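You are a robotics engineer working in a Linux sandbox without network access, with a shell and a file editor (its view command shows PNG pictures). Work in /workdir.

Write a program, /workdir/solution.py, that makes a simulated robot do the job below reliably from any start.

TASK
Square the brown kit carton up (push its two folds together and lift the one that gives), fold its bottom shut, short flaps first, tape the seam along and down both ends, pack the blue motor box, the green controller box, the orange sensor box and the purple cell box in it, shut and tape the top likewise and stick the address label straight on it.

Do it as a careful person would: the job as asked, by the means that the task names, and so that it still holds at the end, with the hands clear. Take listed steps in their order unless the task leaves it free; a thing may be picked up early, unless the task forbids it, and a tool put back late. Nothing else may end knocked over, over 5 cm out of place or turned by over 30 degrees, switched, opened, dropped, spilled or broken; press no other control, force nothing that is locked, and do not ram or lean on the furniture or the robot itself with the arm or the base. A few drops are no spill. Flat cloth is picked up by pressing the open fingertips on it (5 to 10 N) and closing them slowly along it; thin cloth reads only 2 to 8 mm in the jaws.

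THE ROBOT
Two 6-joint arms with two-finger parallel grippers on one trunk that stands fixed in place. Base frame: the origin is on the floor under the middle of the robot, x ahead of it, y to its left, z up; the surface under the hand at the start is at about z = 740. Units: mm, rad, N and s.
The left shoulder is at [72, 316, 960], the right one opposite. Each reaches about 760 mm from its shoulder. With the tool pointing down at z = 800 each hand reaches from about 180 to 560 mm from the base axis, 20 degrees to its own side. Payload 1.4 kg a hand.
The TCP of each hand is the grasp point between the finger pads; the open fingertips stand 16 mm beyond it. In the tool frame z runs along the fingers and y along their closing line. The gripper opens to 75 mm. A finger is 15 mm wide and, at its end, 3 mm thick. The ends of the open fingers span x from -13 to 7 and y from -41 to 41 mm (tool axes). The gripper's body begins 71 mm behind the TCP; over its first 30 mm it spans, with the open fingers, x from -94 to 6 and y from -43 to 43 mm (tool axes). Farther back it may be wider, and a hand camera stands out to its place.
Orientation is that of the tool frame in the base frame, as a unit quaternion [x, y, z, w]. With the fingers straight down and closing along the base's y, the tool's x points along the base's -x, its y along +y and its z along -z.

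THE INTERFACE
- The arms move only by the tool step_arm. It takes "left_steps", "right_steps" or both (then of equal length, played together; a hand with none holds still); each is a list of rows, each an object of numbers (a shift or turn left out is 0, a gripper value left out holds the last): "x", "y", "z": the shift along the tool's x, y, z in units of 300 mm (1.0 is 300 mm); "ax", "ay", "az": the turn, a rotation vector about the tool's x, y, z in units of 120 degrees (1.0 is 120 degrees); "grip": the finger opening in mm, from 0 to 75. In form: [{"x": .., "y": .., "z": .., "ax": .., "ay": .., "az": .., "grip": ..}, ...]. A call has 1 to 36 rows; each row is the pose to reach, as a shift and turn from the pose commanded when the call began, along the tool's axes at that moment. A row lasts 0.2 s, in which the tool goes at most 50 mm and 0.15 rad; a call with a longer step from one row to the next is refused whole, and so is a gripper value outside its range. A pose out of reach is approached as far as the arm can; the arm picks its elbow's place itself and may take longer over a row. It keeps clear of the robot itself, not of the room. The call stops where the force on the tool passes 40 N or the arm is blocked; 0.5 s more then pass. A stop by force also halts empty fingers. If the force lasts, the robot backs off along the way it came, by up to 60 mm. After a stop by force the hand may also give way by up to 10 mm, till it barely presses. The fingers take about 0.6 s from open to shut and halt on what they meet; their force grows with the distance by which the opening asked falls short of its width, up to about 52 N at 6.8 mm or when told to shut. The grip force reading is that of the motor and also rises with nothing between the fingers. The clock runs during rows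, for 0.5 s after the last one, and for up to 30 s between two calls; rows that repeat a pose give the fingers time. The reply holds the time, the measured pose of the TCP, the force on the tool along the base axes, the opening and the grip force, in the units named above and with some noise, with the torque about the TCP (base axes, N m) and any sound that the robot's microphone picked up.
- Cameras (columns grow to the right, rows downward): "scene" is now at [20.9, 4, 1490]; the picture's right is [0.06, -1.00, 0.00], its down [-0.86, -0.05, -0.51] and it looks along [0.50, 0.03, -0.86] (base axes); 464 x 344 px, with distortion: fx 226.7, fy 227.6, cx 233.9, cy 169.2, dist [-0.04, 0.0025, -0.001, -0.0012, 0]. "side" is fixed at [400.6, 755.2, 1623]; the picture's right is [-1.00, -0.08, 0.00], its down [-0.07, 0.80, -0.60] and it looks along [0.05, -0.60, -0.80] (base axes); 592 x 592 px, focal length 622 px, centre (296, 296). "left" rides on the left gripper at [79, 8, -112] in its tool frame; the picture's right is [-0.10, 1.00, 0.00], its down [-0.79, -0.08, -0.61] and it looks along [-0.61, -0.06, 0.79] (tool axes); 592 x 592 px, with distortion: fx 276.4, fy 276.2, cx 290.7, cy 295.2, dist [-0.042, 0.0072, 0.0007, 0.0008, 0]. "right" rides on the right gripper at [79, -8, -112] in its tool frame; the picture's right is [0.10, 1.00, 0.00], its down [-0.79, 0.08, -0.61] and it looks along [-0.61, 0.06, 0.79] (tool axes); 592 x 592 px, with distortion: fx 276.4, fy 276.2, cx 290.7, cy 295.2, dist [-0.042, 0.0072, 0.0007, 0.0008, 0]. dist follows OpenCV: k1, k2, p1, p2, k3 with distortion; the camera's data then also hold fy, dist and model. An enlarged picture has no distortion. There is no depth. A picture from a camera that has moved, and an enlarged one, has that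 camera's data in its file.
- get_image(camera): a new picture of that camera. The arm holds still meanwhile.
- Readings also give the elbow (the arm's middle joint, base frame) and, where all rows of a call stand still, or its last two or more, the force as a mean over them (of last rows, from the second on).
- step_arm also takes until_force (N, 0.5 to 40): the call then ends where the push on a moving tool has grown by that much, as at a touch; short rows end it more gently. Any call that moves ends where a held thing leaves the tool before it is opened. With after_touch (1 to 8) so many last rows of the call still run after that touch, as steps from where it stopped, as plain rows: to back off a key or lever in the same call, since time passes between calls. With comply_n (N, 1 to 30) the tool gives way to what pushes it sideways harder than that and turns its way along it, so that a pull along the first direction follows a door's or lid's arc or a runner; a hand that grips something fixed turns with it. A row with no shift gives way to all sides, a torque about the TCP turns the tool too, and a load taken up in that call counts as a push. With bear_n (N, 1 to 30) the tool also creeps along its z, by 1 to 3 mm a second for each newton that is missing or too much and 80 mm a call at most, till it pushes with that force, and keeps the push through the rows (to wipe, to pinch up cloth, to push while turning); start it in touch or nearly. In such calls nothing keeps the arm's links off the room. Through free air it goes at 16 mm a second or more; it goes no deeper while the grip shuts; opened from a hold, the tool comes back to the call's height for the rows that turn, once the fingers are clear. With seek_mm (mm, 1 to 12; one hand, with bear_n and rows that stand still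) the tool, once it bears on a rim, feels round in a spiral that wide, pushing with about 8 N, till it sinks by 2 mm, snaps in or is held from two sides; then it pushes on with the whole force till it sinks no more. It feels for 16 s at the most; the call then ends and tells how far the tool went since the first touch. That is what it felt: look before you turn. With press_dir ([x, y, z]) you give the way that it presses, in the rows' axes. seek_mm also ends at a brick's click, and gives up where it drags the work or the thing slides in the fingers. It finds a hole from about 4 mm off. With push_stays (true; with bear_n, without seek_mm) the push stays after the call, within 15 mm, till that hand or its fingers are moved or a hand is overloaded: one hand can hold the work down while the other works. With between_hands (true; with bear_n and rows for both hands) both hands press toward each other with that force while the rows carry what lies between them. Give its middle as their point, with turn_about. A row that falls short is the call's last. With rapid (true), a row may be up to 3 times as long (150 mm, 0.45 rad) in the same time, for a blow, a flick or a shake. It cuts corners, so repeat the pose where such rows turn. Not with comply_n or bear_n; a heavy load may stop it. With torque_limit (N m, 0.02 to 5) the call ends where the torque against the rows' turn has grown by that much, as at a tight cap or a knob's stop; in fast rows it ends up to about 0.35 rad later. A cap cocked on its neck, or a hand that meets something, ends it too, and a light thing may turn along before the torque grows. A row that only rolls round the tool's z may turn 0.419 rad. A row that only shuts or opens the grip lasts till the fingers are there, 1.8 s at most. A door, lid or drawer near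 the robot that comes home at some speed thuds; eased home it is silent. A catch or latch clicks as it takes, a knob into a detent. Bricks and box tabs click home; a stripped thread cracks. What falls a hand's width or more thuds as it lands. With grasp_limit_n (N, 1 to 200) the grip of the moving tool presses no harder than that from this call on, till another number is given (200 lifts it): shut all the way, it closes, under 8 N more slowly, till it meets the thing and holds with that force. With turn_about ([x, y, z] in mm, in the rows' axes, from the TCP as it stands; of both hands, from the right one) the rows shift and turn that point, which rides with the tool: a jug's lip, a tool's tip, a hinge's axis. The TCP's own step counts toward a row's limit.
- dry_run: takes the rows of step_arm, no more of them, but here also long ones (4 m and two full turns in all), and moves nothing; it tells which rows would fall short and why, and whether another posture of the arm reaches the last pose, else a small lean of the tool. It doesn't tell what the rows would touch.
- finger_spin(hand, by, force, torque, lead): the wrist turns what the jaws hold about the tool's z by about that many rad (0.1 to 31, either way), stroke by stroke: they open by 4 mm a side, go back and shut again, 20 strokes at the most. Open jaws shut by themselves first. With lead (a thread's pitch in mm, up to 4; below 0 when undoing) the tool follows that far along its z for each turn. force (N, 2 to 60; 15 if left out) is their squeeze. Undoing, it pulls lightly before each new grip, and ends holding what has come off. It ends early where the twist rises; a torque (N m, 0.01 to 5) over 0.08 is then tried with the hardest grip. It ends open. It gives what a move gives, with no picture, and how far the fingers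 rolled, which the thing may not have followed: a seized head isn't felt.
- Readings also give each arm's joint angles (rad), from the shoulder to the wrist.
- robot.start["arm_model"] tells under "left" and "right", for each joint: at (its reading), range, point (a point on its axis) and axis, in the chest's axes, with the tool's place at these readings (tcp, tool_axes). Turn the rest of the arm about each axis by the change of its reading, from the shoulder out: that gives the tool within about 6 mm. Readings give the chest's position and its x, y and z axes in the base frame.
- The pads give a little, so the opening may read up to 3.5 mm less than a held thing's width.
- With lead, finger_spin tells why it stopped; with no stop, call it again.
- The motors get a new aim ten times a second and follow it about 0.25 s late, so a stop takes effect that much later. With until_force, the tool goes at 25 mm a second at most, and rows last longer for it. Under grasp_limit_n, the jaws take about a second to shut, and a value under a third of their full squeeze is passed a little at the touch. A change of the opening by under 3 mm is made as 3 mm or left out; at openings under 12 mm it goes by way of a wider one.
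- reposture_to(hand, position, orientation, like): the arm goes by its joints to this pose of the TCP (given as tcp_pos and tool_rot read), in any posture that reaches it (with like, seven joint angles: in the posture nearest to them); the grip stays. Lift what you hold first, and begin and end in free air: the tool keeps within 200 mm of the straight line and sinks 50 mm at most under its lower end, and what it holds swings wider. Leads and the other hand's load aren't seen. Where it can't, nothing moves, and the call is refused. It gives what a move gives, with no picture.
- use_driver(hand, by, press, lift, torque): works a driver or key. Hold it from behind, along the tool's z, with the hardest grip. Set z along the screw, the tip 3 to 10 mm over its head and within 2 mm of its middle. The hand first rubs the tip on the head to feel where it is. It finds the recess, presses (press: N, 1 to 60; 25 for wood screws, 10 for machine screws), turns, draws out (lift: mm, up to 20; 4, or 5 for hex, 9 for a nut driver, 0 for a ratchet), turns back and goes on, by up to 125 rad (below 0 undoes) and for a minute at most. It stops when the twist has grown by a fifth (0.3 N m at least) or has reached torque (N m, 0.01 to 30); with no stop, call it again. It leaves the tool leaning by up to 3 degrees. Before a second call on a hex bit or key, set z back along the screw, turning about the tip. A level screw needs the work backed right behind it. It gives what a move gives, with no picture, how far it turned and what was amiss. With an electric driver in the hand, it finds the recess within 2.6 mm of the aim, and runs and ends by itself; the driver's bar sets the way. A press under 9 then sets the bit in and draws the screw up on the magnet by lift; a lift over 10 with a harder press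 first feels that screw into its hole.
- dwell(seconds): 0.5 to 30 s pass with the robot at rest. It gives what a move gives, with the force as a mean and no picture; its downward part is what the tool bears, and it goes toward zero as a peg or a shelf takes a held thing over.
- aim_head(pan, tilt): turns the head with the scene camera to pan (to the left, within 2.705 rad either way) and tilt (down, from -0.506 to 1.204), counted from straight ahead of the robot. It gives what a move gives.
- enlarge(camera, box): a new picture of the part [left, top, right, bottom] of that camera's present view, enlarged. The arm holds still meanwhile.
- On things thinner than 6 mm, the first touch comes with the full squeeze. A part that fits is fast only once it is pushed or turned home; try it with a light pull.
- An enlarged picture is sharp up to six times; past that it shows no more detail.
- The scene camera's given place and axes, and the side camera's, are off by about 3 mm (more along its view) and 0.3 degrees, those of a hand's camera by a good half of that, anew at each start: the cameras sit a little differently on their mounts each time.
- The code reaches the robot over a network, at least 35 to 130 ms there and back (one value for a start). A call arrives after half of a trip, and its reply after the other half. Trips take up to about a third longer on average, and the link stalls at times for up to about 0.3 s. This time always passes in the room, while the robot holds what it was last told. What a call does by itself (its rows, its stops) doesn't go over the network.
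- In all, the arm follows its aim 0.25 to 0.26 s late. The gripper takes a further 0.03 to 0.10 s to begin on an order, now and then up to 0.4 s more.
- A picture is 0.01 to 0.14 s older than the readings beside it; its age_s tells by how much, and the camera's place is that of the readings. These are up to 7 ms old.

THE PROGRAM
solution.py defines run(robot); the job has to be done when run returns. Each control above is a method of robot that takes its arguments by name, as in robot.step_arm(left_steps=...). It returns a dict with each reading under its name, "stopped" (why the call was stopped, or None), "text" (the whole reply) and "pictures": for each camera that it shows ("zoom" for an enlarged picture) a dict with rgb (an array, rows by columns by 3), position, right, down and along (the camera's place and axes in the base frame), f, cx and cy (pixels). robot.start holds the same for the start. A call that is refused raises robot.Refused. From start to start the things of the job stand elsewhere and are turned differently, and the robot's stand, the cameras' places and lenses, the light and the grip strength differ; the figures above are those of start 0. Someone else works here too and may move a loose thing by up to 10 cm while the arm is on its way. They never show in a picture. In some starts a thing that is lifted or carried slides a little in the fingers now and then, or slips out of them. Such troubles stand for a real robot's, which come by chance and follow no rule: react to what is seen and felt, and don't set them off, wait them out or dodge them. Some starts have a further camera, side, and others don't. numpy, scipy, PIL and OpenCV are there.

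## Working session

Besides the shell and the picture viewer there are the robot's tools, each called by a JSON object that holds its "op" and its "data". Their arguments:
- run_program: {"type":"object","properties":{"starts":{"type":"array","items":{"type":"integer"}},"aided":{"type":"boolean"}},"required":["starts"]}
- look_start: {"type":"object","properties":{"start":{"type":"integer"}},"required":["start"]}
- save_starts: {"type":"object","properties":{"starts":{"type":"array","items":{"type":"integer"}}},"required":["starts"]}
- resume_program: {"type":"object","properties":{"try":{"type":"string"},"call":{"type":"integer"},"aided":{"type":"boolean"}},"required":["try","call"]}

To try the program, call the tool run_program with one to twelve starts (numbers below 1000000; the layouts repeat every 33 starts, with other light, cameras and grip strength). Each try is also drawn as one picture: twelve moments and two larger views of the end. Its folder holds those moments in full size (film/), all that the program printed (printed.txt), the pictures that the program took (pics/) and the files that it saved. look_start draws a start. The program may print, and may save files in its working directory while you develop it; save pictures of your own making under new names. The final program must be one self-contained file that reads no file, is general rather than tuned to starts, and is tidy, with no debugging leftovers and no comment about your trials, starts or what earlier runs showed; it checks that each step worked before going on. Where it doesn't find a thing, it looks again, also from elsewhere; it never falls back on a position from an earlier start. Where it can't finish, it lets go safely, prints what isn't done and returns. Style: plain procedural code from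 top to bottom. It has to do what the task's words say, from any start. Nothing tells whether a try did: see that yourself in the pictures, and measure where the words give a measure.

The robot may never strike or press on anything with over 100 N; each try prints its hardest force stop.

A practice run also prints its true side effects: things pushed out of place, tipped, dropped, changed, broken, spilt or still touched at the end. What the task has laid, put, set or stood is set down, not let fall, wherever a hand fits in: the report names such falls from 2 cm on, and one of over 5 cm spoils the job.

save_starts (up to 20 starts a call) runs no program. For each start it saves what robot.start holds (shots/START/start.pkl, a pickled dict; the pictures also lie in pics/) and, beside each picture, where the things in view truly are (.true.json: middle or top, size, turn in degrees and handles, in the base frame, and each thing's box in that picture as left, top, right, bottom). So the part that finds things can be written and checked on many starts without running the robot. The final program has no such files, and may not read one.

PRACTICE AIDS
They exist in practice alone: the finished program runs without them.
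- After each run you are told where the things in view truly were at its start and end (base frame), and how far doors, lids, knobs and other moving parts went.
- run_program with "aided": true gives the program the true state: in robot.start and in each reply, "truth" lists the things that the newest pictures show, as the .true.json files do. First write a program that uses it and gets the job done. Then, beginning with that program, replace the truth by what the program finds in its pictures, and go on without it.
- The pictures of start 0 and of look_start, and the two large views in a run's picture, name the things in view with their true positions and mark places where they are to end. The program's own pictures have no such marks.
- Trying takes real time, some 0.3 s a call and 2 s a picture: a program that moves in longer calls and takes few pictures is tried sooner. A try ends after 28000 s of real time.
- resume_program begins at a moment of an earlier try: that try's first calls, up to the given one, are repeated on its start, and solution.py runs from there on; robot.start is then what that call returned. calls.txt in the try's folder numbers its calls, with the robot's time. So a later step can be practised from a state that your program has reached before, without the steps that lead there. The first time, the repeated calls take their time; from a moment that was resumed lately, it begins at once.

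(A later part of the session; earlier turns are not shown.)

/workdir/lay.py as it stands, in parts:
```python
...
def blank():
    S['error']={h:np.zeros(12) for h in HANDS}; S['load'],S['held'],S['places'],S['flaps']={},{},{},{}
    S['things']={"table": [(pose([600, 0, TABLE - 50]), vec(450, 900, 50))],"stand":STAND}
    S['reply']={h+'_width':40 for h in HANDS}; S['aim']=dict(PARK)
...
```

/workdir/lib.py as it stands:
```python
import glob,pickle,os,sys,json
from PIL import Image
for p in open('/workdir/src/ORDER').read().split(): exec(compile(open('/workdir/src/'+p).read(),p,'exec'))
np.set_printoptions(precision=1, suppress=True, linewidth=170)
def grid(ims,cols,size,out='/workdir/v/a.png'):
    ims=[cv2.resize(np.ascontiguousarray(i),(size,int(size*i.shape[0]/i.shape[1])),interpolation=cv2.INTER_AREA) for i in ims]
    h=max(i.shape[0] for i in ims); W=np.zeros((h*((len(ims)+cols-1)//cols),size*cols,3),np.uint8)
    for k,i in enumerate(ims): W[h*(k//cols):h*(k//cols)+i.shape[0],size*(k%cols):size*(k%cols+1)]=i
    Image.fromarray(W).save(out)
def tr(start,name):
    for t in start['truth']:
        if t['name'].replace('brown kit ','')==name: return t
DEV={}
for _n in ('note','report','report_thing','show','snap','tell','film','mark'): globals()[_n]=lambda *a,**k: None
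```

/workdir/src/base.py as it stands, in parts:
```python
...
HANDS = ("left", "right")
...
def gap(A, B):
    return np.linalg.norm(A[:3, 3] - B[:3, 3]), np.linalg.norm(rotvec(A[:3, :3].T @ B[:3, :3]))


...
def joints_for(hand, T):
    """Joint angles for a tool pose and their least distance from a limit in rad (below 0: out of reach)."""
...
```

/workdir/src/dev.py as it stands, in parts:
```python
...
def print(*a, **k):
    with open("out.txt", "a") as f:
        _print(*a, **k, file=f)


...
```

```bash
cd /workdir; cat src/see.py src/cal.py; cat dry.py | head -80
```

```text
# ---------------------------------------------------------------- cameras

def camera_pose(pic):
    R = np.column_stack([pic["right"], pic["down"], pic["along"]])
    return pose(pic["position"], Rotation.from_matrix(R).as_matrix())


def picture(camera, points=None):
    """A new picture with its camera's true pose under "C"; with points, an enlargement round them."""
    if points is None:
        pic = dict(call("get_image", camera=camera)["pictures"][camera])
    else:
        whole = S["lens"][camera]
        C = where(camera) @ S["mount"][camera] if camera in HANDS else whole["C"]
        px = project(whole, C, points)
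        h, w = whole["rgb"].shape[:2]
        middle, half = (px.min(0) + px.max(0)) / 2, min(0.5, max(1 / 12, (np.ptp(px, axis=0) / (w, h)).max() / 2)) * vec(w, h)
        middle = np.clip(middle, half, (w, h) - half)
        box = [int(round(v)) for v in (*(middle - half), *(middle + half))]
        pic = dict(call("enlarge", camera=camera, box=box)["pictures"]["zoom"])
    if camera in HANDS:
        pic["q"] = under_load(camera, joints_for(camera, camera_pose(pic) @ inv(S["given mount"][camera]))[0])
        pic["C"] = true_pose(camera, pic["q"]) @ S["mount"][camera]
    else:
        pic["C"] = camera_pose(pic) @ S["mount"][camera]
        pic["hidden"] = behind_arms(pic)
    if points is None:
        S["lens"][camera] = pic
    return pic


def behind_arms(pic):
    """The pixels of a picture that the arms, and what they hold, may cover."""
    mask = np.zeros(pic["rgb"].shape[:2], np.uint8)
    balls = np.vstack([arm_balls(h, where(h), width(h)) for h in HANDS])
    depth = (balls[:, :3] - pic["C"][:3, 3]) @ pic["C"][:3, 2]
    for p, r in zip(project(pic, pic["C"], balls[:, :3]), pic["f"] * (balls[:, 3] + 16) / np.maximum(depth, 100)):
        cv2.circle(mask, (int(p[0]), int(p[1])), int(r), 1, -1)
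    return mask > 0


def project(pic, C, points):
    """Pixels of base-frame points in a picture taken from camera pose C."""
    p = (np.asarray(points, float) - C[:3, 3]) @ C[:3, :3]
    depth = np.maximum(p[..., 2], 1.0)
    a, b = np.clip(p[..., 0] / depth, -2, 2), np.clip(p[..., 1] / depth, -2, 2)
    k1, k2, p1, p2, k3 = pic.get("dist", np.zeros(5))
    r = a * a + b * b
    a, b = a * k + 2 * p1 * a * b + p2 * (r + 2 * a * a), b * k + p1 * (r + 2 * b * b) + 2 * p2 * a * b
    return np.stack([pic["cx"] - 0.5 + pic["f"] * a, pic["cy"] - 0.5 + pic.get("fy", pic["f"]) * b], -1)


def rays(pic, C, pixels):
    K = np.array([[pic["f"], 0, pic["cx"] - 0.5], [0, pic.get("fy", pic["f"]), pic["cy"] - 0.5], [0, 0, 1]])
    p = cv2.undistortPoints(np.asarray(pixels, float).reshape(-1, 1, 2), K, np.asarray(pic.get("dist", np.zeros(5)), float))[:, 0]
    return np.column_stack([p, np.ones(len(p))]) @ C[:3, :3].T


def on_plane(pic, C, pixels, height):
    d = rays(pic, C, pixels)
    return C[:3, 3] + d * ((height - C[2, 3]) / np.minimum(d[:, 2], -1e-3))[:, None]


def plan_view(pic, image, height, area, step=2.0):
    """An image of a picture laid out on a level plane: rows go along x, columns along y."""
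    x, y = np.meshgrid(np.arange(area[0], area[1], step), np.arange(area[2], area[3], step), indexing="ij")
    px = project(pic, pic["C"], np.stack([x, y, np.full_like(x, height)], -1)).astype(np.float32)
    return cv2.remap(np.asarray(image, np.float32), px[..., 0], px[..., 1], cv2.INTER_LINEAR)


def find_shape(pic, likeness, height, shape, size, yaws, area, step=2.0, rim=8.0):
    """The best place and turn for a level shape that is alike inside and unlike round it, and its score.
    shape(x, y) tells how far outside a point lies; size is how far the shape reaches from its origin."""
    view = plan_view(pic, likeness, height, area, step)
    n = int((size + 2 * rim) / step)
    x, y = np.meshgrid(np.arange(-n, n + 1) * step, np.arange(-n, n + 1) * step, indexing="ij")
    best = None, -1.0
    for yaw in yaws:
        c, s = math.cos(math.radians(yaw)), math.sin(math.radians(yaw))
        out = shape(c * x + s * y, c * y - s * x)
        inside, ring = np.clip(0.5 - out / step, 0, 1), np.clip(0.5 - (out - rim) / step, 0, 1)
        ring = ring - inside
        score = cv2.filter2D(view, -1, inside / inside.sum() - 0.5 * ring / ring.sum(), borderType=cv2.BORDER_CONSTANT)
        i, j = np.unravel_index(score.argmax(), score.shape)
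        if score[i, j] > best[1]:
            best = pose([area[0] + i * step, area[2] + j * step, height], rot(Z, yaw)), float(score[i, j])
    return best


def oblong(half):
    return lambda x, y: np.maximum(np.abs(x) - half[0], np.abs(y) - half[1])


# ---------------------------------------------------------------- fitting models to pictures

CORNERS = np.array([[a, b, c] for a in (-1, 1) for b in (-1, 1) for c in (-1, 1)], float)


def brownness(pic):
    if "brown" not in pic:
        rgb = cv2.GaussianBlur(np.asarray(pic["rgb"], np.float32), (0, 0), 0.7)
        pic["light"] = rgb.sum(2)
        pic["brown"] = (rgb[..., 1] - rgb[..., 2]) / (pic["light"] + 40)
    return pic["brown"]


def sample(image, pixels):
    p = np.asarray(pixels, np.float32)
    return cv2.remap(image, p[..., 0], p[..., 1], cv2.INTER_LINEAR, borderMode=cv2.BORDER_REPLICATE)


def outline(pic, C, blocks, spacing=6.0):
    """Points on the outline of some blocks (pose, half size): block, place in it, pixel, outward normal."""
    h, w = pic["rgb"].shape[:2]
    mask = np.zeros((2 * h, 2 * w), np.uint8)
    which, local, ahead, middle = [], [], [], []
    for k, (T, half) in enumerate(blocks):
        corners = CORNERS * half
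        if ((at(T, corners) - C[:3, 3]) @ C[:3, 2]).min() < 30:
            continue
        px = project(pic, C, at(T, corners))
        hull = cv2.convexHull(px.astype(np.float32), returnPoints=False)[:, 0]
        rim = []
        for a, b in zip(hull, np.roll(hull, -1)):
            n = int(min(200, np.linalg.norm(px[a] - px[b]) / spacing))
            rim.append(corners[a] + np.linspace(0, 1, 6)[:, None] * (corners[b] - corners[a]))
            if n:
                p = corners[a] + ((np.arange(n) + 0.5) / n)[:, None] * (corners[b] - corners[a])
                which += [k] * n
                local.append(p)
                ahead.append(at(T, p + unit(corners[b] - corners[a])))
                middle += [px.mean(0)] * n
        cv2.fillPoly(mask, [np.int32((project(pic, C, at(T, np.vstack(rim))) * 2 + 0.5) * 8)], 1, shift=3)
    if not which:
        return np.zeros(0, int), np.zeros((0, 3)), np.zeros((0, 2)), np.zeros((0, 2))
    which, local = np.array(which), np.vstack(local)
    px = project(pic, C, place(blocks, which, local))
    along = project(pic, C, np.vstack(ahead)) - px
    normal = along[:, ::-1] * (1, -1) / (np.linalg.norm(along, axis=1, keepdims=True) + 1e-9)
    normal *= np.sign(((px - np.array(middle)) * normal).sum(1, keepdims=True))
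    keep = (px > 3).all(1) & (px < (w - 4, h - 4)).all(1)
    for d in (1.2, 4, 8):
        probe = np.clip(np.int32((px + d * normal) * 2 + 1), 0, (2 * w - 1, 2 * h - 1))
        keep &= mask[probe[:, 1], probe[:, 0]] == 0
        if "hidden" in pic:
            keep &= ~pic["hidden"][probe[:, 1] // 2, probe[:, 0] // 2]
    return which[keep], local[keep], px[keep], normal[keep]


def place(blocks, which, local):
    T = np.array([b[0] for b in blocks])[which]
    return np.einsum("nij,nj->ni", T[:, :3, :3], local) + T[:, :3, 3]


def brown_edges(pic, px, normal, reach):
    """How far along each normal the brown card ends, and whether that edge was seen."""
    steps = np.arange(-reach - 5, reach + 5.01, 0.5)
    line = px[:, None] + steps[None, :, None] * normal[:, None]
    brown, light = sample(brownness(pic), line), sample(pic["light"], line)
    drop = brown[:, 7:-13] - brown[:, 13:-7]
    drop = np.where((light[:, 20:] > 0.5 * light[:, :-20]) & (brown[:, :-20] - brown[:, 20:] > 0.04), drop, 0)
    s = steps[10:-10]
    best = (drop * np.exp(-0.5 * (s / reach) ** 2)).argmax(1)
    near = np.abs(s[None] - s[best][:, None]) <= 1.5
    weight = np.where(near, np.maximum(drop - 0.6 * drop[np.arange(len(px)), best][:, None], 0), 0) + 1e-9 * near
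    return (weight * s).sum(1) / weight.sum(1), drop[np.arange(len(px)), best] > 0.025


def fit(pics, build, x, sigma, reaches, guess=None, near=1.5):
    """Fits numbers x, each good to about sigma, so that the blocks that build(x) gives with the camera poses
    lie on the edges in the pictures. Gives x, and for each picture how many outline points agree of how many."""
    start, x, sigma = np.array(x, float), np.array(x if guess is None else guess, float), np.array(sigma, float)
    for reach in reaches:
        cameras, blocks = build(x)
        found = []
        for pic, C in zip(pics, cameras):
            which, local, px, normal = outline(pic, C, blocks)
            shift, seen = brown_edges(pic, px, normal, reach) if len(px) else (np.zeros(0), np.zeros(0, bool))
            found.append((which[seen], local[seen], (px + shift[:, None] * normal)[seen], normal[seen], len(px)))

        def misses(x):
            cameras, blocks = build(x)
            return np.concatenate([((project(pic, C, place(blocks, f[0], f[1])) - f[2]) * f[3]).sum(1)
                                   for pic, C, f in zip(pics, cameras, found)])

        r = misses(x)
        J = np.column_stack([(misses(x + d) - r) / 0.01 for d in np.diag(sigma) * 0.01])
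        step = np.zeros(len(x))
        for scale in (reach / 2, reach / 3, reach / 4, reach / 5):
            weight = 0.3 / max(1.0, reach / 6) ** 2 / (1 + ((r + J @ step) / max(scale, 0.6)) ** 2)
            step = -np.linalg.solve(J.T @ (J * weight[:, None]) + np.eye(len(x)), J.T @ (weight * r) + (x - start) / sigma)
        x = x + step * sigma
    parts = np.split(np.abs(misses(x)), np.cumsum([len(f[0]) for f in found])[:-1])
    return x, [(int((p < near).sum()), f[4]) for p, f in zip(parts, found)]


# ---------------------------------------------------------------- the carton

CARD, LONG, SHORT, HIGH_WALL = 3.5, 220.0, 150.0, 101.0
WALLS = ("front", "right", "back", "left")


def panels(T, angle, flaps=None):
    """The carton's twelve panels. T lies under the middle of its front wall, x along it, z into the carton;
    angle is that between the walls; flaps holds the angle by which each (wall, end) is folded in."""
    hinge = T @ pose([-LONG / 2, 0, CARD])
    blocks = {}
    for wall, length, turn in zip(WALLS, (LONG, SHORT) * 2, (angle, 180 - angle) * 2):
        middle = hinge @ pose([length / 2, 0, -CARD / 2])
        blocks[wall] = middle, vec(length / 2, HIGH_WALL / 2, CARD / 2)
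        inset, reach = (0.0, 77.0) if length == LONG else (CARD, 69.0)
        for end in (-1, 1):
            crease = middle @ pose([0, end * (HIGH_WALL / 2 - inset), 0], rot(X, end * (flaps or {}).get((wall, end), 0.0)))
            blocks[wall, end] = crease @ pose([0, end * (inset + reach / 2), 0]), vec(length / 2 - 3, reach / 2, CARD / 2)
        hinge = hinge @ pose([length, 0, 0], rot(Y, -turn))
    return blocks


# ---------------------------------------------------------------- learning where the hands truly are

PARK = {h: pose([190, 500 * SIDE[h], 985], tool_axes(-Z, -X)) for h in HANDS}


def on_table(x):
    return pose([x[0], x[1], TABLE], rot(Z, x[2]))


def table_numbers(T):
    return vec(T[0, 3], T[1, 3], math.degrees(math.atan2(T[1, 0], T[0, 0])))


def find_flat_carton():
    """The pose of the flat carton, and the picture that shows it."""
    for pan, tilt in ((0.0, 1.04), (0.2, 0.95), (-0.2, 1.15)):
        call("aim_head", pan=pan, tilt=tilt)
        pic = picture("scene")
        brown = np.clip((brownness(pic) - 0.04) / 0.04, 0, 1)
        T, score = find_shape(pic, brown, TABLE + 9, oblong((185, 125)), 224, range(-135, -44, 3), (150, 800, -450, 450), 4.0, 12.0)
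        if score < 0.6:
            continue
        pic = picture("scene", at(T, CORNERS * (215, 160, 0)))
        x, agree = fit([pic], lambda x: ([pic["C"]], list(panels(on_table(x), 2).values())),
                       table_numbers(T @ pose([-75, 0, 0])), (15, 15, 4), (14, 8, 5, 3))
        if agree[0][0] > 0.3 * agree[0][1]:
            return on_table(x), pic
    raise Trouble("I can't find the flat carton")


def viewpoints(hand, target, count):
    """Poses in widely different postures from which the hand's camera sees a point."""
    s, choices = SIDE[hand], []
    for x, y, z, roll in itertools.product((220, 300, 380, 460), (150, 230, 310), (960, 1030), range(0, 360, 20)):
        eye = vec(x, s * y, z)
        R = tool_axes(target - eye, rot(Z, roll) @ X) @ rot(Y, 25)
        T = pose(eye - R @ vec(79, 0, -112), R)
        q, margin = motor_joints(hand, T)
        body = at(T, [[0, 41, 16], [0, -41, 16], [100, 0, -112], [-94, 0, -90], WRIST])
        clear = body[:, 2].min() > 845 and (s * body[:, 1]).min() > 35 and 185 < body[:, 0].min() and body[:, 0].max() < 570
        if margin > 0.15 and q[1] > 0.1 and q[2] < 2.3 and clear and np.linalg.norm(target - eye) < 450:
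            choices.append((q * (1, 1, 1, 1, 1.5, 0.6), T))
    if len(choices) < count:
        raise Trouble("the carton is out of the hands' sight")
    chosen = [min(choices, key=lambda c: c[0][5])]
    while len(chosen) < count:
        chosen.append(max(choices, key=lambda c: min(np.linalg.norm(c[0] - d[0]) for d in chosen)))
    return [T for _, T in sorted(chosen, key=lambda c: c[0][5])]


def fingertip_pixel(light, guess):
    u, v = np.int32(np.round(guess))
    big = cv2.resize(light[v - 16:v + 24, u - 16:u + 16], None, fx=4, fy=4, interpolation=cv2.INTER_CUBIC)
    dark, bright = np.percentile(big[-24:], 15), np.median(big[:40])
    parts = cv2.connectedComponents(np.uint8(big < (dark + bright) / 2))[1]
    rows, columns = np.nonzero(parts == np.bincount(parts[-1], parts[-1] > 0).argmax())
    if bright < 1.5 * dark + 20 or rows.min() < 4:
        return guess
    return vec(u - 16.4 + columns[rows < rows.min() + 6].mean() / 4, v - 16.5 + rows.min() / 4)


def camera_mount(hand, pics):
    """Where the camera sits on the hand, from where it sees the open fingertips."""
    M, tips = S["given mount"][hand], np.array([[6.2, -39.15, 16], [6.2, 39.15, 16]])
    light = np.sort([np.asarray(p["rgb"], np.float32).sum(2) for p in pics], 0)[-2]
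    guess = project(pics[0], M, tips)
    seen = np.array([fingertip_pixel(light, g) for g in guess])
    J = np.column_stack([(project(pics[0], shifted(M, d), tips) - guess).ravel() for d in np.eye(3)])
    return shifted(M, np.linalg.solve(J.T @ J + np.eye(3) * 0.05, J.T @ (seen - guess).ravel()))


def solve_errors(carton, scene, pics):
    """Fits the arms' errors, the head camera's error and the carton's place to the pictures of the carton."""
    mounts = {h: camera_mount(h, pics[h]) for h in HANDS}
    arm = [1.0, 1.5, 1.5, 3.5, 2.5, 3.5, 10, 10, 7, 0.4, 0.4, 0.05] + [0.7] * 3 + [0.17] * 3

    def mount(hand, x):
        return pose(TIP) @ nudge(x[12:18]) @ pose(-TIP) @ mounts[hand]

    def cameras(hand, x):
        return [true_pose(hand, p["q"], x[:12]) @ mount(hand, x) for p in pics[hand]]

    flat = list(panels(carton, 2).values())
    first = [fit(pics[h], lambda x: (cameras(h, x), flat), np.zeros(18), arm, (40, 30, 20, 12, 8))[0] for h in HANDS]
    x, agree = fit([scene] + pics["left"] + pics["right"],
                   lambda x: ([scene["C"] @ nudge(x[3:9])] + cameras("left", x[9:27]) + cameras("right", x[27:]),
                              list(panels(on_table(x), 2).values())),
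                   np.r_[table_numbers(carton), np.zeros(42)], [8, 8, 2, 3, 3, 6, 0.3, 0.3, 0.3] + arm * 2, (6, 4, 3, 3),
                   np.r_[table_numbers(carton), np.zeros(6), first[0], first[1]])
    good = np.array([a > 0.3 * n for a, n in agree[1:]])
    if min(part.mean() for part in np.split(good, 2)) < 0.7:
        return None
    S["mount"]["scene"] = S["mount"]["scene"] @ nudge(x[3:9])
    S["lens"]["scene"]["C"] = camera_pose(S["lens"]["scene"]) @ S["mount"]["scene"]
    for h, part in zip(HANDS, (x[9:27], x[27:])):
        S["error"][h], S["mount"][h] = part[:12], mount(h, part)
        S["aim"][h] = true_pose(h, joints_for(h, S["sent"][h])[0])
    return on_table(x)


def calibrate():
    """Looks at the flat carton with every camera; gives the carton's pose."""
    start = S["robot"].start["pictures"]
    S["given mount"] = {h: inv(read_pose(h)) @ camera_pose(start[h]) for h in HANDS}
    S["mount"] = dict(S["given mount"], scene=np.eye(4))
    S["lens"] = {h: start[h] for h in HANDS}
    for _ in range(3):
        travel(PARK, grips={h: 75 for h in HANDS})
        carton, scene = find_flat_carton()
        views = {h: viewpoints(h, at(carton, [75, 0, 0]), 5) for h in HANDS}
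        pics = {h: [] for h in HANDS}
        for k in range(5):
            travel({h: views[h][k] for h in HANDS}, hold=2)
            for h in HANDS:
                pics[h].append(picture(h))
        note("calibration", (carton, scene, pics))
        carton = solve_errors(carton, scene, pics)
        if carton is not None:
            return carton
    raise Trouble("the hands' cameras don't agree on where the carton is")
#!/usr/bin/env python3
"""dry.py: runs solution.py (with a BLOB) on an ideal robot; prints the least reach margin of each call."""
import runpy, numpy as np, os, sys, pickle, zlib, base64, math
from scipy.spatial.transform import Rotation
os.makedirs('/tmp/dry',exist_ok=True); os.chdir('/tmp/dry')
for f in os.listdir('.'): os.remove(f)
g={'__name__':'sol'}; exec(compile(open('/workdir/solution.py').read(),'solution.py','exec'),g)
n,st=pickle.loads(zlib.decompress(base64.b64decode(g['BLOB'])))
class R:
    class Refused(Exception): pass
    def __init__(s): s.T={h:st['sent'][h].copy() for h in g['HANDS']}; s.w={h:75. for h in s.T}; s.t=0; s.start=s.reply(); s.n=0
    def reply(s):
        r={'t':s.t,'stopped':None,'text':'heard: rip snap','pictures':{}}
        for h,T in s.T.items(): r.update({h+'_tcp_pos':T[:3,3].tolist(),h+'_tool_rot':Rotation.from_matrix(T[:3,:3]).as_quat().tolist(),h+'_wrist_force':[0,0,0],h+'_torque':[0,0,0],h+'_width':s.w[h],h+'_finger_force':0})
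        return r
    def held(s,h):
        p=s.T[h][:3,3]; P=g['S']['places']
        for n,(half,*_) in g['BOXES'].items():
            if n in g['S']['things'] and np.linalg.norm(P[n][:3,3]-p)<45: return 2*half[1]-1
        return 22 if p[2]<790 else 3
    def step_arm(s,**k):
        out=[]
        for h in s.T:
            rows=k.get(h+'_steps')
            if not rows: continue
            P=[s.T[h]@g['pose'](np.array([r['x'],r['y'],r['z']])*300,g['spin'](np.array([r['ax'],r['ay'],r['az']])*math.radians(120))) for r in rows]
            gaps=[g['gap'](a,b) for a,b in zip([s.T[h]]+P,P)]; f=3 if k.get('rapid') else 1
            assert max(d for d,a in gaps)<=50*f and max(a for d,a in gaps)<=0.15*f,('too long',h,max(d for d,a in gaps),max(a for d,a in gaps))
            q,m=min((g['joints_for'](h,T) for T in P),key=lambda c:c[1]); s.T[h]=P[-1]; s.w[h]=rows[-1].get('grip',s.w[h]); nr=len(rows)
            if s.w[h]==0 and 'grasp_limit_n' in k: s.w[h]=s.held(h)
            if m<0.06 or '-v' in sys.argv: out.append(f"{h[0]} m {m:.2f} q {np.degrees(q).round()}")
        s.t+=0.2*nr+0.5
        if out: print(g['DEV']['n']+1,*out)
        return s.reply()
    def __getattr__(s,name): return lambda **k: s.reply()
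for name in ('film','survey','find_easel','snap','tipsnap','views','tell','show','gshow','gunpic','mark','note','settle'): g[name]=lambda *a,**k: None
g['find_carton']=lambda *a,**k:g['travel'](g['PARK']); g['carton_stayed']=lambda *a:True; g['look_closely']=lambda *a:0; g['hold_seen']=lambda h:h; g['find']=lambda n,a:g['it_is'](n,g['S']['places'][n])
g['print']=print; g['picture']=lambda *a,**k: None; g['gun_truth']=lambda: g['pose']([428,-266,769],g['rot']([0,0,1],60))@g['pose']([141.5,-50.5,0]); g['truth']=lambda *a: {}
r=R()
try: g['run'](r); print('dry ok, t %.0f'%r.t)
except g['Trouble'] as e:
    import traceback; print('TROUBLE',e,[ (f.name,f.line[:70]) for f in traceback.extract_tb(e.__traceback__)[1:3]])
```

```bash
cd /workdir; cat runs/082_start45/out.txt | head -40; grep -n "blocked" runs/082_start45/log.txt | cut -c1-900; grep -c blocked runs/*/log.txt | grep -v ":0"
```

```text
bring [ 407.1   90.4 -104.1   86.6] [430.  100.  -22.   86.6] 14.532306320568525
slide [ 407.1   90.4 -104.1   86.6] [430.  100.  -22.   86.6] left [-1, -1, 40] 25.0
[398] stayed [ 0.1  0.5 -0.1 -0.1] 105/105
[401] pinched l tip [343.4 154.4 884. ] off [ 0.1 -1.2  0.5] roff [ 0.2 -0.   0.1] F [-0.3  0.1 -0.5] w 3.0 m 0.41 
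[403] slid l tip [357.   45.8 885.5] off [-2.9 -2.2 -2.1] roff [-0.2  0.3 -1. ] F [-2.6  0.5 -0.5] w 3.0 m 0.83 
[407] SEEN upright [429.9  94.3 -23.2  87.2] share 0.92 TRUE upright [428.3  92.7 -24.   87.6] rms 0.4 err [ 1.6  1.7  0.8 -0.4]
[409] stayed [ 0.4  0.2 -0.1 -0.1] 95/101
[411] 6 7.8 {'l': ([-2.0, -3.0], 0.5), 'r': ([-3.0, -7.0], 0.5)} carton ([457.0, 164.0, 792.0], -24.0, 90) bbf=90.2 btf=6.6 bw=92.5 ftf=6.6 lbf=89.9 ltf=95.8 lw=87.5 rtf=92.2 rw=87.5
[412] 18 7.8 {'l': ([-9.0, -6.0], 0.5), 'r': ([-6.0, -15.0], 0.5)} carton ([457.0, 164.0, 792.0], -24.0, 90) bbf=90.2 btf=20.8 bw=92.5 ftf=23.4 lbf=89.9 ltf=95.8 lw=87.5 rtf=92.2 rw=87.5
[413] 30 6.6 {'l': ([-4.0, -5.0], 0.1), 'r': ([-1.0, -14.0], -0.1)} carton ([457.0, 164.0, 792.0], -24.0, 90) bbf=90.2 btf=28.4 bw=92.5 ftf=31.0 lbf=89.9 ltf=95.8 lw=87.5 rtf=92.2 rw=87.5
[414] 43 6.5 {'l': ([-1.0, -4.0], 0.5), 'r': ([3.0, -14.0], 0.5)} carton ([457.0, 164.0, 792.0], -24.0, 90) bbf=90.2 btf=39.1 bw=92.5 ftf=43.5 lbf=89.9 ltf=95.8 lw=87.5 rtf=92.2 rw=87.5
[415] 58 7.1 {'l': ([-1.0, -5.0], 0.1), 'r': ([5.0, -15.0], -0.2)} carton ([457.0, 164.0, 792.0], -24.0, 90) bbf=90.2 btf=56.2 bw=92.5 ftf=61.3 lbf=89.9 ltf=95.8 lw=87.5 rtf=92.2 rw=87.5
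[416] 74 7.0 {'l': ([-1.0, -4.0], -0.4), 'r': ([10.0, -14.0], -1.0)} carton ([457.0, 164.0, 792.0], -24.0, 90) bbf=90.2 btf=72.1 bw=92.5 ftf=81.3 lbf=89.9 ltf=95.8 lw=87.5 rtf=92.2 rw=87.5
[417] 74 7.0 {'l': ([-5.0, -2.0], -0.9), 'r': ([6.0, -12.0], -1.9)} carton ([457.0, 164.0, 792.0], -24.0, 90) bbf=90.2 btf=76.2 bw=92.5 ftf=85.5 lbf=89.9 ltf=95.8 lw=87.5 rtf=92.2 rw=87.5
[418] 90 6.0 {'l': ([6.0, 3.0], -1.3), 'r': ([11.0, -7.0], -2.0)} carton ([457.0, 164.0, 792.0], -24.0, 90) bbf=90.2 btf=90.4 bw=92.5 ftf=90.4 lbf=89.9 ltf=95.8 lw=87.5 rtf=92.2 rw=87.5
[419] both l tip [394.2 127.4 862. ] off [0. 0. 0.] roff [0. 0. 0.] F [-0.6 -0.1  2.2] w 0.0 m 0.26 stopped in row 4 (right hand): the arm was blocked (hand on something 
[419] both r tip [463.2  67.8 863.7] off [0. 0. 0.] roff [0. 0. 0.] F [-0.8 -0.2  2.1] w 69.7 m 0.92 stopped in row 4 (right hand): the arm was blocked (hand on something 
tip -47.17743359924556 18.649710271447887 10.703162076904732
sealed False
== mark sealed call 421 t 590.1
[427] SEEN gun [ 335.6 -415.3   60. ] ([332.0, -418.0, 769.0], 60.0, 0)
[429] at gun r tip [ 323.8 -468.5  750.4] off [2.6 1.9 2.8] roff [ 0.1 -0.6  0.2] F [ 0.3 -0.2  1.1] w 49.9 m 0.34 
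[430] gripped r tip [ 323.  -468.6  749.5] off [1.8 1.9 1.9] roff [ 0.1 -0.4  0.2] F [1.5 0.1 1. ] w 21.9 m 0.34 
[433] laid r tip [ 427.7 -308.4  748.5] off [ 1.6 -1.4  3.1] roff [-0.2 -0.5  0.4] F [ 0.3  0.5 -2.5] w 21.9 m 0.95 
[436] SEEN gun [ 481.2 -292.8    0. ] ([478.0, -295.0, 769.0], 0.0, 0)
[437] home carton ([457.0, 164.0, 792.0], -24.0, 90) bbf=90.2 btf=47.5 bw=92.5 ftf=47.9 lbf=89.9 ltf=95.8 lw=87.5 rtf=92.2 rw=87.5
== mark home call 439 t 612.1
23:#419 step_arm {'left_steps': 4, 'right_steps': 4} real 131.8 stopped=stopped in row 4 (right hand): the arm was blocked (hand on something outside); the commanded pose is now the measured one | t: 588.1 | left_tcp_pos: [392.0, 136.9, 861.6] | left_tool_rot: [0.583, 0.563, -0.395, 0.431] | left_wrist_force: [-0.6, -0.1, 2.2] | left_torque: [0.0, 0.06, 0.03] | left_width: 0.0 | left_finger_force: 29.4 | left_joint angles: [0.059, 0.412, 0.0, 2.162, 0.319, 0.332, -1.37] | right_tcp_pos: [464.0, 46.9, 860.4] | right_tool_rot: [-0.504, 0.743, 0.242, 0.368] | right_wrist_force: [-0.8, -0.2, 2.1] | right_torque: [0.11, 0.05, 0.04] | right_width: 69.7 | right_finger_force: 0.0 | right_joint angles: [0.604, 0.607, 0.0, 1.745, -0.038, 1.126, -0.393] | left joints allow a turn about the tool's z of: [0.524, -3.665] | right joints allow a turn about the tool's z of: [2.443, -1.571] | stops so far
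runs/024_start45/log.txt:1
runs/050_start45/log.txt:2
runs/052_start45/log.txt:1
runs/054_start45/log.txt:1
runs/056_start45/log.txt:2
runs/059_start45/log.txt:1
runs/080_start45/log.txt:1
runs/082_start45/log.txt:1
```

```bash
cd /workdir; ls runs/082_start45 | head -30; head -c 600 runs/082_start45/calls.txt; echo; grep "^419\|^418\| 419" runs/082_start45/calls.txt | cut -c1-1500; for r in 024 050 052 054 056 059 080; do grep -h blocked runs/${r}_start45/log.txt | cut -c1-200; done
```

```text
calls.txt
film
film.png
log.txt
mark_home.pkl
mark_sealed.pkl
n0398_carton.pkl
n0407_carton.pkl
n0409_carton.pkl
n0422_carton.pkl
n0422_taped.pkl
out.txt
pics
printed.txt
rec.jsonl
s0423_top.png
s0424_top.png
s0437_home.png
solution.py
1 1.0 s step_arm
2 2.3 s aim_head
3 2.4 s get_image
4 2.6 s enlarge
5 5.7 s step_arm
6 7.5 s step_arm
7 7.7 s get_image
8 7.8 s get_image
9 10.6 s step_arm
10 12.8 s step_arm
11 12.9 s get_image
12 13.0 s get_image
13 15.3 s step_arm
14 15.4 s get_image
15 15.5 s get_image
16 18.6 s step_arm
17 18.7 s get_image
18 18.8 s get_image
19 21.9 s step_arm
20 22.0 s get_image
21 22.1 s get_image
22 25.8 s step_arm
23 26.6 s step_arm
24 29.6 s step_arm
25 30.7 s step_arm
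26 33.3 s step_arm
27 34.4 s aim_head
28 34.5 s get_image
29 34.7 s enlarge
30 37.0 s step_arm
31 38.2 s step_arm
32 39.1 s step_arm
307 419.6 s step_arm
418 586.1 s step_arm
419 588.1 s step_arm
#107 step_arm {'right_steps': 12} real 112.5 stopped=stopped in row 12 (right hand): the arm was blocked; the commanded pose is now the measured one | t: 128.2 | left_tcp_pos: [440.3, 198.9, 905.7] | 
#128 step_arm {'left_steps': 4, 'right_steps': 4} real 178.6 stopped=stopped in row 4 (left hand): the arm was blocked; the commanded pose is now the measured one | t: 160.1 | left_tcp_pos: [534.4, 29
#130 step_arm {'left_steps': 12, 'right_steps': 12} real 202.9 stopped=stopped in row 12 (left hand): the arm was blocked; the commanded pose is now the measured one | t: 164.0 | left_tcp_pos: [532.0,
#139 step_arm {'left_steps': 2, 'right_steps': 2} real 143.0 stopped=stopped in row 2 (left hand): the arm was blocked; the commanded pose is now the measured one | t: 162.6 | left_tcp_pos: [519.2, 20
#160 step_arm {'left_steps': 1, 'right_steps': 1} real 197.2 stopped=stopped in row 1 (left hand): the arm was blocked; the commanded pose is now the measured one | t: 191.4 | left_tcp_pos: [493.1, 6.
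#157 step_arm {'left_steps': 4, 'right_steps': 4} real 53.5 stopped=stopped in row 4 (right hand): the arm was blocked (hand on something outside); the commanded pose is now the measured one | t: 190.
#158 step_arm {'left_steps': 7, 'right_steps': 7} real 62.9 stopped=stopped in row 7 (right hand): the arm was blocked (hand on something outside); the commanded pose is now the measured one | t: 193.
#168 step_arm {'left_steps': 1, 'right_steps': 1} real 124.7 stopped=stopped in row 1 (left hand): the arm was blocked (hand on something outside); the commanded pose is now the measured one | t: 200.
#418 step_arm {'left_steps': 4, 'right_steps': 4} real 155.5 stopped=stopped in row 4 (right hand): the arm was blocked (hand on something outside); the commanded pose is now the measured one | t: 587
```

```bash
cd /workdir; python3 - <<'E'
import json,numpy as np,glob
np.set_printoptions(precision=1,suppress=True,linewidth=170)
for r in ('024','050','052','054','056','059','080','082'):
    L=[json.loads(l) for l in open(f'runs/{r}_start45/rec.jsonl')]
    for i,l in enumerate(L):
        if l['stop'] and 'blocked' in l['stop']:
            print(r,l['n'],l['stop'][:60])
            for k in (i-2,i-1,i):
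                m=L[k]
                print('   ',m['n'],m['t'],*[f"{h[0]} T {np.array(m[h]['T'])[:3,3]} aim-T {np.array(m[h]['aim'])[:3,3]-np.array(m[h]['T'])[:3,3]} F {m[h]['F']}" for h in ('left','right')])
E
```

```text
024 107 stopped in row 12 (right hand): the arm was blocked; the com
    112 137.0 l T [444.8 202.6 914.4] aim-T [-10.2  33.3 -65.4] F [-0.7, -1.0, 0.9] r T [ 441.3  129.5 1102.3] aim-T [1.1 4.9 0.2] F [-3.3, -6.1, -6.1]
    106 124.7 l T [445.6 207.2 910.1] aim-T [-11.   28.7 -61.1] F [2.8, 0.1, 14.8] r T [ 457.5   36.  1127.5] aim-T [-0.6 -1.9  3.9] F [2.4, 5.0, -1.2]
    107 128.2 l T [445.  199.6 918. ] aim-T [-10.4  36.3 -69. ] F [0.1, 0.1, 0.1] r T [ 455.8   31.3 1107.9] aim-T [0. 0. 0.] F [0.3, -0.4, 0.1]
050 128 stopped in row 4 (left hand): the arm was blocked; the comma
    124 155.9 l T [ 526.7   22.4 1000. ] aim-T [-51.5  -6.8 -49.1] F [12.8, 0.1, 4.1] r T [364.2 -10.5 965.2] aim-T [ 29.8 -10.5   4. ] F [-9.1, -3.0, 1.0]
    126 157.7 l T [ 526.3   32.1 1000.5] aim-T [-71.1 -10.7 -72.9] F [12.6, 0.6, 6.0] r T [366.7  -8.7 944.6] aim-T [ 38.4 -14.3  -4.8] F [-11.3, -1.8, 7.1]
    128 160.1 l T [ 539.3   38.8 1003.5] aim-T [0. 0. 0.] F [-0.2, 0.7, 1.2] r T [376.6  -1.7 943.8] aim-T [0. 0. 0.] F [0.5, 0.1, 0.4]
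050 130 stopped in row 12 (left hand): the arm was blocked; the comm
    126 157.7 l T [ 526.3   32.1 1000.5] aim-T [-71.1 -10.7 -72.9] F [12.6, 0.6, 6.0] r T [366.7  -8.7 944.6] aim-T [ 38.4 -14.3  -4.8] F [-11.3, -1.8, 7.1]
    128 160.1 l T [ 539.3   38.8 1003.5] aim-T [0. 0. 0.] F [-0.2, 0.7, 1.2] r T [376.6  -1.7 943.8] aim-T [0. 0. 0.] F [0.5, 0.1, 0.4]
    130 164.0 l T [536.8  41.  998.3] aim-T [0. 0. 0.] F [-1.8, 1.3, 1.2] r T [380.2   1.5 943.4] aim-T [0. 0. 0.] F [-1.2, -0.9, 0.7]
052 139 stopped in row 2 (left hand): the arm was blocked; the comma
    135 159.0 l T [504.6  26.2 983.7] aim-T [-91.9  12.  -88.2] F [15.7, -1.9, 16.0] r T [361.4 -10.5 938.2] aim-T [ 30.6 -44.9 -49.2] F [-16.9, -1.5, 18.9]
    137 160.7 l T [513.5  24.9 975.1] aim-T [-109.3   30.7 -114.7] F [15.0, -0.9, 18.7] r T [368.2 -10.4 936.2] aim-T [-10.3 -53.5 -89.5] F [-15.0, -3.0, 28.0]
    139 162.6 l T [520.6  32.4 973.6] aim-T [0. 0. 0.] F [1.1, 3.2, 7.3] r T [374.8 -10.4 934.3] aim-T [0. 0. 0.] F [-4.7, -2.6, 4.6]
054 160 stopped in row 1 (left hand): the arm was blocked; the comma
    156 188.2 l T [488.7  15.1 972.7] aim-T [-64.1  26.6 -91.5] F [-0.4, 2.6, 13.7] r T [415.8 -16.7 936.9] aim-T [-27.  -20.3 -50.7] F [-0.5, -0.5, 7.8]
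    158 189.6 l T [492.4  15.4 971.4] aim-T [ -74.7   41.5 -117. ] F [-2.1, 2.7, 19.5] r T [421.  -13.  937.3] aim-T [-40.4 -24.4 -65. ] F [-1.6, -1.8, 9.7]
    160 191.4 l T [494.4  18.7 968. ] aim-T [0. 0. 0.] F [0.0, 0.8, 4.7] r T [426.7  -9.9 941.7] aim-T [0. 0. 0.] F [-0.3, -0.8, 0.6]
056 157 stopped in row 4 (right hand): the arm was blocked (hand on 
    153 186.9 l T [492.3  75.9 966. ] aim-T [-13.   -3.4  -0.5] F [0.3, 0.7, 0.5] r T [406.7  56.3 956.8] aim-T [-15.8 -33.2 -59.9] F [-1.5, 1.2, 7.7]
    155 188.4 l T [495.6  77.  966.8] aim-T [-0.2 -2.2  3.9] F [-2.1, -0.3, -2.6] r T [405.7  54.6 938.4] aim-T [-32.1 -36.9 -77.9] F [-4.4, -1.7, 10.5]
    157 190.7 l T [501.6  75.  982.2] aim-T [0. 0. 0.] F [0.2, -0.5, 0.0] r T [412.4  60.4 944. ] aim-T [0. 0. 0.] F [-0.2, -0.3, 0.8]
056 158 stopped in row 7 (right hand): the arm was blocked (hand on 
    155 188.4 l T [495.6  77.  966.8] aim-T [-0.2 -2.2  3.9] F [-2.1, -0.3, -2.6] r T [405.7  54.6 938.4] aim-T [-32.1 -36.9 -77.9] F [-4.4, -1.7, 10.5]
    157 190.7 l T [501.6  75.  982.2] aim-T [0. 0. 0.] F [0.2, -0.5, 0.0] r T [412.4  60.4 944. ] aim-T [0. 0. 0.] F [-0.2, -0.3, 0.8]
    158 193.2 l T [485.4  73.1 980.7] aim-T [0. 0. 0.] F [0.5, 0.2, -0.5] r T [426.9  43.2 941. ] aim-T [0. 0. 0.] F [0.7, 0.4, 0.6]
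059 168 stopped in row 1 (left hand): the arm was blocked (hand on s
    164 197.2 l T [479.1  87.  981.2] aim-T [-89.1   9.6 -48.8] F [13.5, -0.6, 10.0] r T [412.1  38.4 931.4] aim-T [ 22.7 -48.6 -57.4] F [-9.8, 2.2, 12.8]
    166 198.4 l T [479.   86.2 981.7] aim-T [-102.1   13.1  -53.7] F [14.8, -0.1, 9.9] r T [411.7  38.3 931.2] aim-T [ 30.  -49.1 -54.6] F [-12.3, 1.8, 13.8]
    168 200.2 l T [482.9  85.1 981.2] aim-T [0. 0. 0.] F [0.1, 0.5, -0.7] r T [410.2  38.6 931. ] aim-T [0. 0. 0.] F [-1.0, 0.2, -0.5]
080 418 stopped in row 4 (right hand): the arm was blocked (hand on 
    416 585.1 l T [422.8 134.2 867. ] aim-T [-20.8   7.4 -24.9] F [1.0, 1.2, 6.5] r T [412.8  70.  876.4] aim-T [-37.7 -36.3 -58.3] F [-1.3, 0.4, 6.5]
    417 586.0 l T [428.  134.2 859.7] aim-T [-18.4  15.2 -33.8] F [-0.4, -0.6, 9.8] r T [412.7  67.8 865.6] aim-T [-41.2 -42.  -65.3] F [0.9, 0.7, 8.9]
    418 587.9 l T [392.2 145.1 864. ] aim-T [0. 0. 0.] F [0.2, 0.2, 1.3] r T [461.7  51.3 869.9] aim-T [0. 0. 0.] F [-1.3, -0.3, 1.6]
082 419 stopped in row 4 (right hand): the arm was blocked (hand on 
    417 585.3 l T [421.6 133.4 864.7] aim-T [-13.4  11.  -22.6] F [0.2, 0.3, 5.7] r T [415.   70.8 878.7] aim-T [-36.1 -35.2 -56.6] F [0.0, 0.7, 6.9]
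    418 586.1 l T [432.7 135.2 859.9] aim-T [-15.4  15.7 -31.7] F [-0.8, -1.1, 8.6] r T [414.8  68.1 865.5] aim-T [-38.2 -38.8 -59.8] F [1.7, 2.0, 7.9]
    419 588.1 l T [393.8 143.5 863.9] aim-T [0. 0. 0.] F [-0.6, -0.1, 2.2] r T [457.4  54.2 870.5] aim-T [0. 0. 0.] F [-0.8, -0.2, 2.1]
```

```bash
cd /workdir; cat lay.py | head -30; cat > d1.py <<'E'
import json,glob
from lay import *
blank()
rows=[]
for f in sorted(glob.glob('runs/0[2-8]*_start45/rec.jsonl')):
    for l in map(json.loads,open(f)):
        if l['stop']: continue
        for h in HANDS:
            A,T=np.array(l[h]['aim']),np.array(l[h]['T'])
            dq=joints_for(h,A)[0]-joints_for(h,T)[0]
            d,a=gap(A,T)
            rows.append((f[5:8],l['n'],h[0],d,math.degrees(a),*np.degrees(dq)))
for k,name in enumerate(('d','ang','q1','q2','q3','q4','q5','q6')):
    print(name)
    for r in sorted(rows,key=lambda r:-abs(r[3+k]))[:6]: print('  ',r[:3],np.array(r[3:]))
E
python3 d1.py
```

```text
from lib import *
A=pickle.load(open('/workdir/v/all.pkl','rb'))
def blank():
    S['error']={h:np.zeros(12) for h in HANDS}; S['load'],S['held'],S['places'],S['flaps']={},{},{},{}
    S['things']={"table": [(pose([600, 0, TABLE - 50]), vec(450, 900, 50))],"stand":STAND}
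    S['reply']={h+'_width':40 for h in HANDS}; S['aim']=dict(PARK)
def layout(k):
    blank(); L=A[k]; r=np.random.default_rng(k)
    f=L['address label']; it_is('label',pose(f['centre'],rot(Z,f['yaw']+90)))
    g=L.get('red tape gun') or {'centre':[f['centre'][0]-55+r.uniform(-25,25),f['centre'][1]+160+r.uniform(-10,25),769],'yaw':r.uniform(-7,8)}
    it_is('gun',pose(g['centre'],rot(Z,g['yaw']))@pose([141.5,-50.5,0]))
    for n in L:
        if n.endswith(' box') and 'goal' not in n: it_is(n.split()[0],pose(L[n]['centre'],rot(Z,L[n]['yaw']+90)))
    note_board()
    if os.path.exists('/workdir/v/edges.pkl'):
        E,F=pickle.load(open('/workdir/v/edges.pkl','rb')); S['edge']=E[k]; S['things']['easel']=F[k]
        foot=at(F[k][0][0],[-20,0,-150])[0]
        if foot>E[k]+440: S['things']['easel']=[(shifted(F[k][0][0],(E[k]+400-foot)*X),F[k][0][1])]
    c=L.get('brown kit carton') or {'centre':[450,60,742],'yaw':-90}
    return on_table([*c['centre'][:2],c['yaw']])
d
   ('052', 137, 'l') [161.4  30.8   2.5   5.1   7.2  18.4  -1.   -0.1]
   ('072', 182, 'l') [156.1  36.7  -0.3   6.9   6.4  21.3  11.9   0.2]
   ('072', 185, 'l') [154.   36.   -0.4   6.9   6.2  20.9  12.2  -0.1]
   ('072', 186, 'l') [154.   36.   -0.4   6.9   6.2  20.9  12.2  -0.1]
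   ('072', 187, 'l') [153.9  36.   -0.4   6.9   6.2  20.9  12.2  -0.1]
   ('072', 188, 'l') [153.9  36.   -0.4   6.9   6.2  20.9  12.2  -0.1]
ang
   ('072', 182, 'l') [156.1  36.7  -0.3   6.9   6.4  21.3  11.9   0.2]
   ('072', 187, 'l') [153.9  36.   -0.4   6.9   6.2  20.9  12.2  -0.1]
   ('072', 188, 'l') [153.9  36.   -0.4   6.9   6.2  20.9  12.2  -0.1]
   ('072', 185, 'l') [154.   36.   -0.4   6.9   6.2  20.9  12.2  -0.1]
   ('072', 186, 'l') [154.   36.   -0.4   6.9   6.2  20.9  12.2  -0.1]
   ('072', 189, 'l') [153.8  35.9  -0.4   7.    6.1  20.8  12.   -0.1]
q1
   ('077', 309, 'l') [ 83.9  17.2   5.7   1.3   2.3   6.5 -10.6   1.2]
   ('077', 311, 'l') [ 92.3  19.8   5.7   2.1   2.4   7.7 -11.9   1.7]
   ('077', 315, 'l') [95.5 18.4  5.5  3.8  3.2  7.3 -8.3  0.4]
   ('077', 313, 'l') [ 92.6  19.6   5.4   1.5   2.6   7.1 -12.8   1.9]
   ('037', 99, 'l') [46.2 10.3  4.9 -0.2 -0.3  2.4 -6.  -0.6]
   ('039', 101, 'l') [45.7 10.   4.8 -0.1  0.1  1.6 -6.  -0.3]
q2
   ('081', 50, 'l') [128.3  24.   -1.    8.8   4.9  -1.1  20.6   0.1]
   ('021', 57, 'r') [102.2  12.1   1.4   8.3   1.9  -0.1   7.3  -1.1]
   ('059', 169, 'l') [112.9  24.    0.5   8.2   4.   10.9   4.9   0.7]
   ('024', 112, 'r') [  5.1   1.3   0.1   8.1 -16.3   9.    0.4   2. ]
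   ('052', 137, 'r') [104.8  17.2  -2.4   8.1   5.3   0.6   7.1   1.6]
   ('081', 49, 'l') [113.4  20.7  -0.9   7.9   4.3  -1.2  17.8   0. ]
q3
   ('024', 112, 'r') [  5.1   1.3   0.1   8.1 -16.3   9.    0.4   2. ]
   ('052', 137, 'l') [161.4  30.8   2.5   5.1   7.2  18.4  -1.   -0.1]
   ('072', 199, 'l') [151.3  35.1  -0.1   7.3   7.1  16.2  14.6   1.6]
   ('072', 201, 'l') [151.2  35.1  -0.1   7.3   7.1  16.1  14.7   1.6]
   ('072', 203, 'l') [148.1  34.1  -0.1   7.3   6.5  15.6  15.3   1.2]
   ('072', 182, 'l') [156.1  36.7  -0.3   6.9   6.4  21.3  11.9   0.2]
q4
   ('072', 182, 'l') [156.1  36.7  -0.3   6.9   6.4  21.3  11.9   0.2]
   ('072', 188, 'l') [153.9  36.   -0.4   6.9   6.2  20.9  12.2  -0.1]
   ('072', 187, 'l') [153.9  36.   -0.4   6.9   6.2  20.9  12.2  -0.1]
   ('072', 185, 'l') [154.   36.   -0.4   6.9   6.2  20.9  12.2  -0.1]
   ('072', 186, 'l') [154.   36.   -0.4   6.9   6.2  20.9  12.2  -0.1]
   ('072', 189, 'l') [153.8  35.9  -0.4   7.    6.1  20.8  12.   -0.1]
q5
   ('081', 50, 'l') [128.3  24.   -1.    8.8   4.9  -1.1  20.6   0.1]
   ('081', 49, 'l') [113.4  20.7  -0.9   7.9   4.3  -1.2  17.8   0. ]
   ('072', 205, 'l') [142.3  31.9  -0.2   7.2   6.2  13.5  16.4   0.6]
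   ('072', 197, 'l') [143.6  31.9  -0.3   7.4   6.3  13.5  15.6   0.7]
   ('072', 203, 'l') [148.1  34.1  -0.1   7.3   6.5  15.6  15.3   1.2]
   ('072', 195, 'l') [142.2  31.4  -0.4   7.5   6.1  13.   15.3   0.9]
q6
   ('064', 209, 'r') [41.8  5.6  0.6  2.9 -0.3  3.3  0.3  9.5]
   ('071', 188, 'r') [55.  18.   2.1 -0.2 -0.1  8.2 -6.9  8.9]
   ('071', 185, 'r') [61.1 19.6  1.9  0.3  2.2  7.7 -6.1  8.8]
   ('063', 185, 'r') [50.9 14.1  2.2  0.4 -0.7 -4.  -7.9  8.7]
   ('064', 192, 'r') [51.5 16.1  2.4  0.7 -1.3 -5.2 -6.8  8.4]
   ('072', 184, 'r') [56.5 17.8  2.1 -0.7  0.7  8.2 -6.6  8.3]
```

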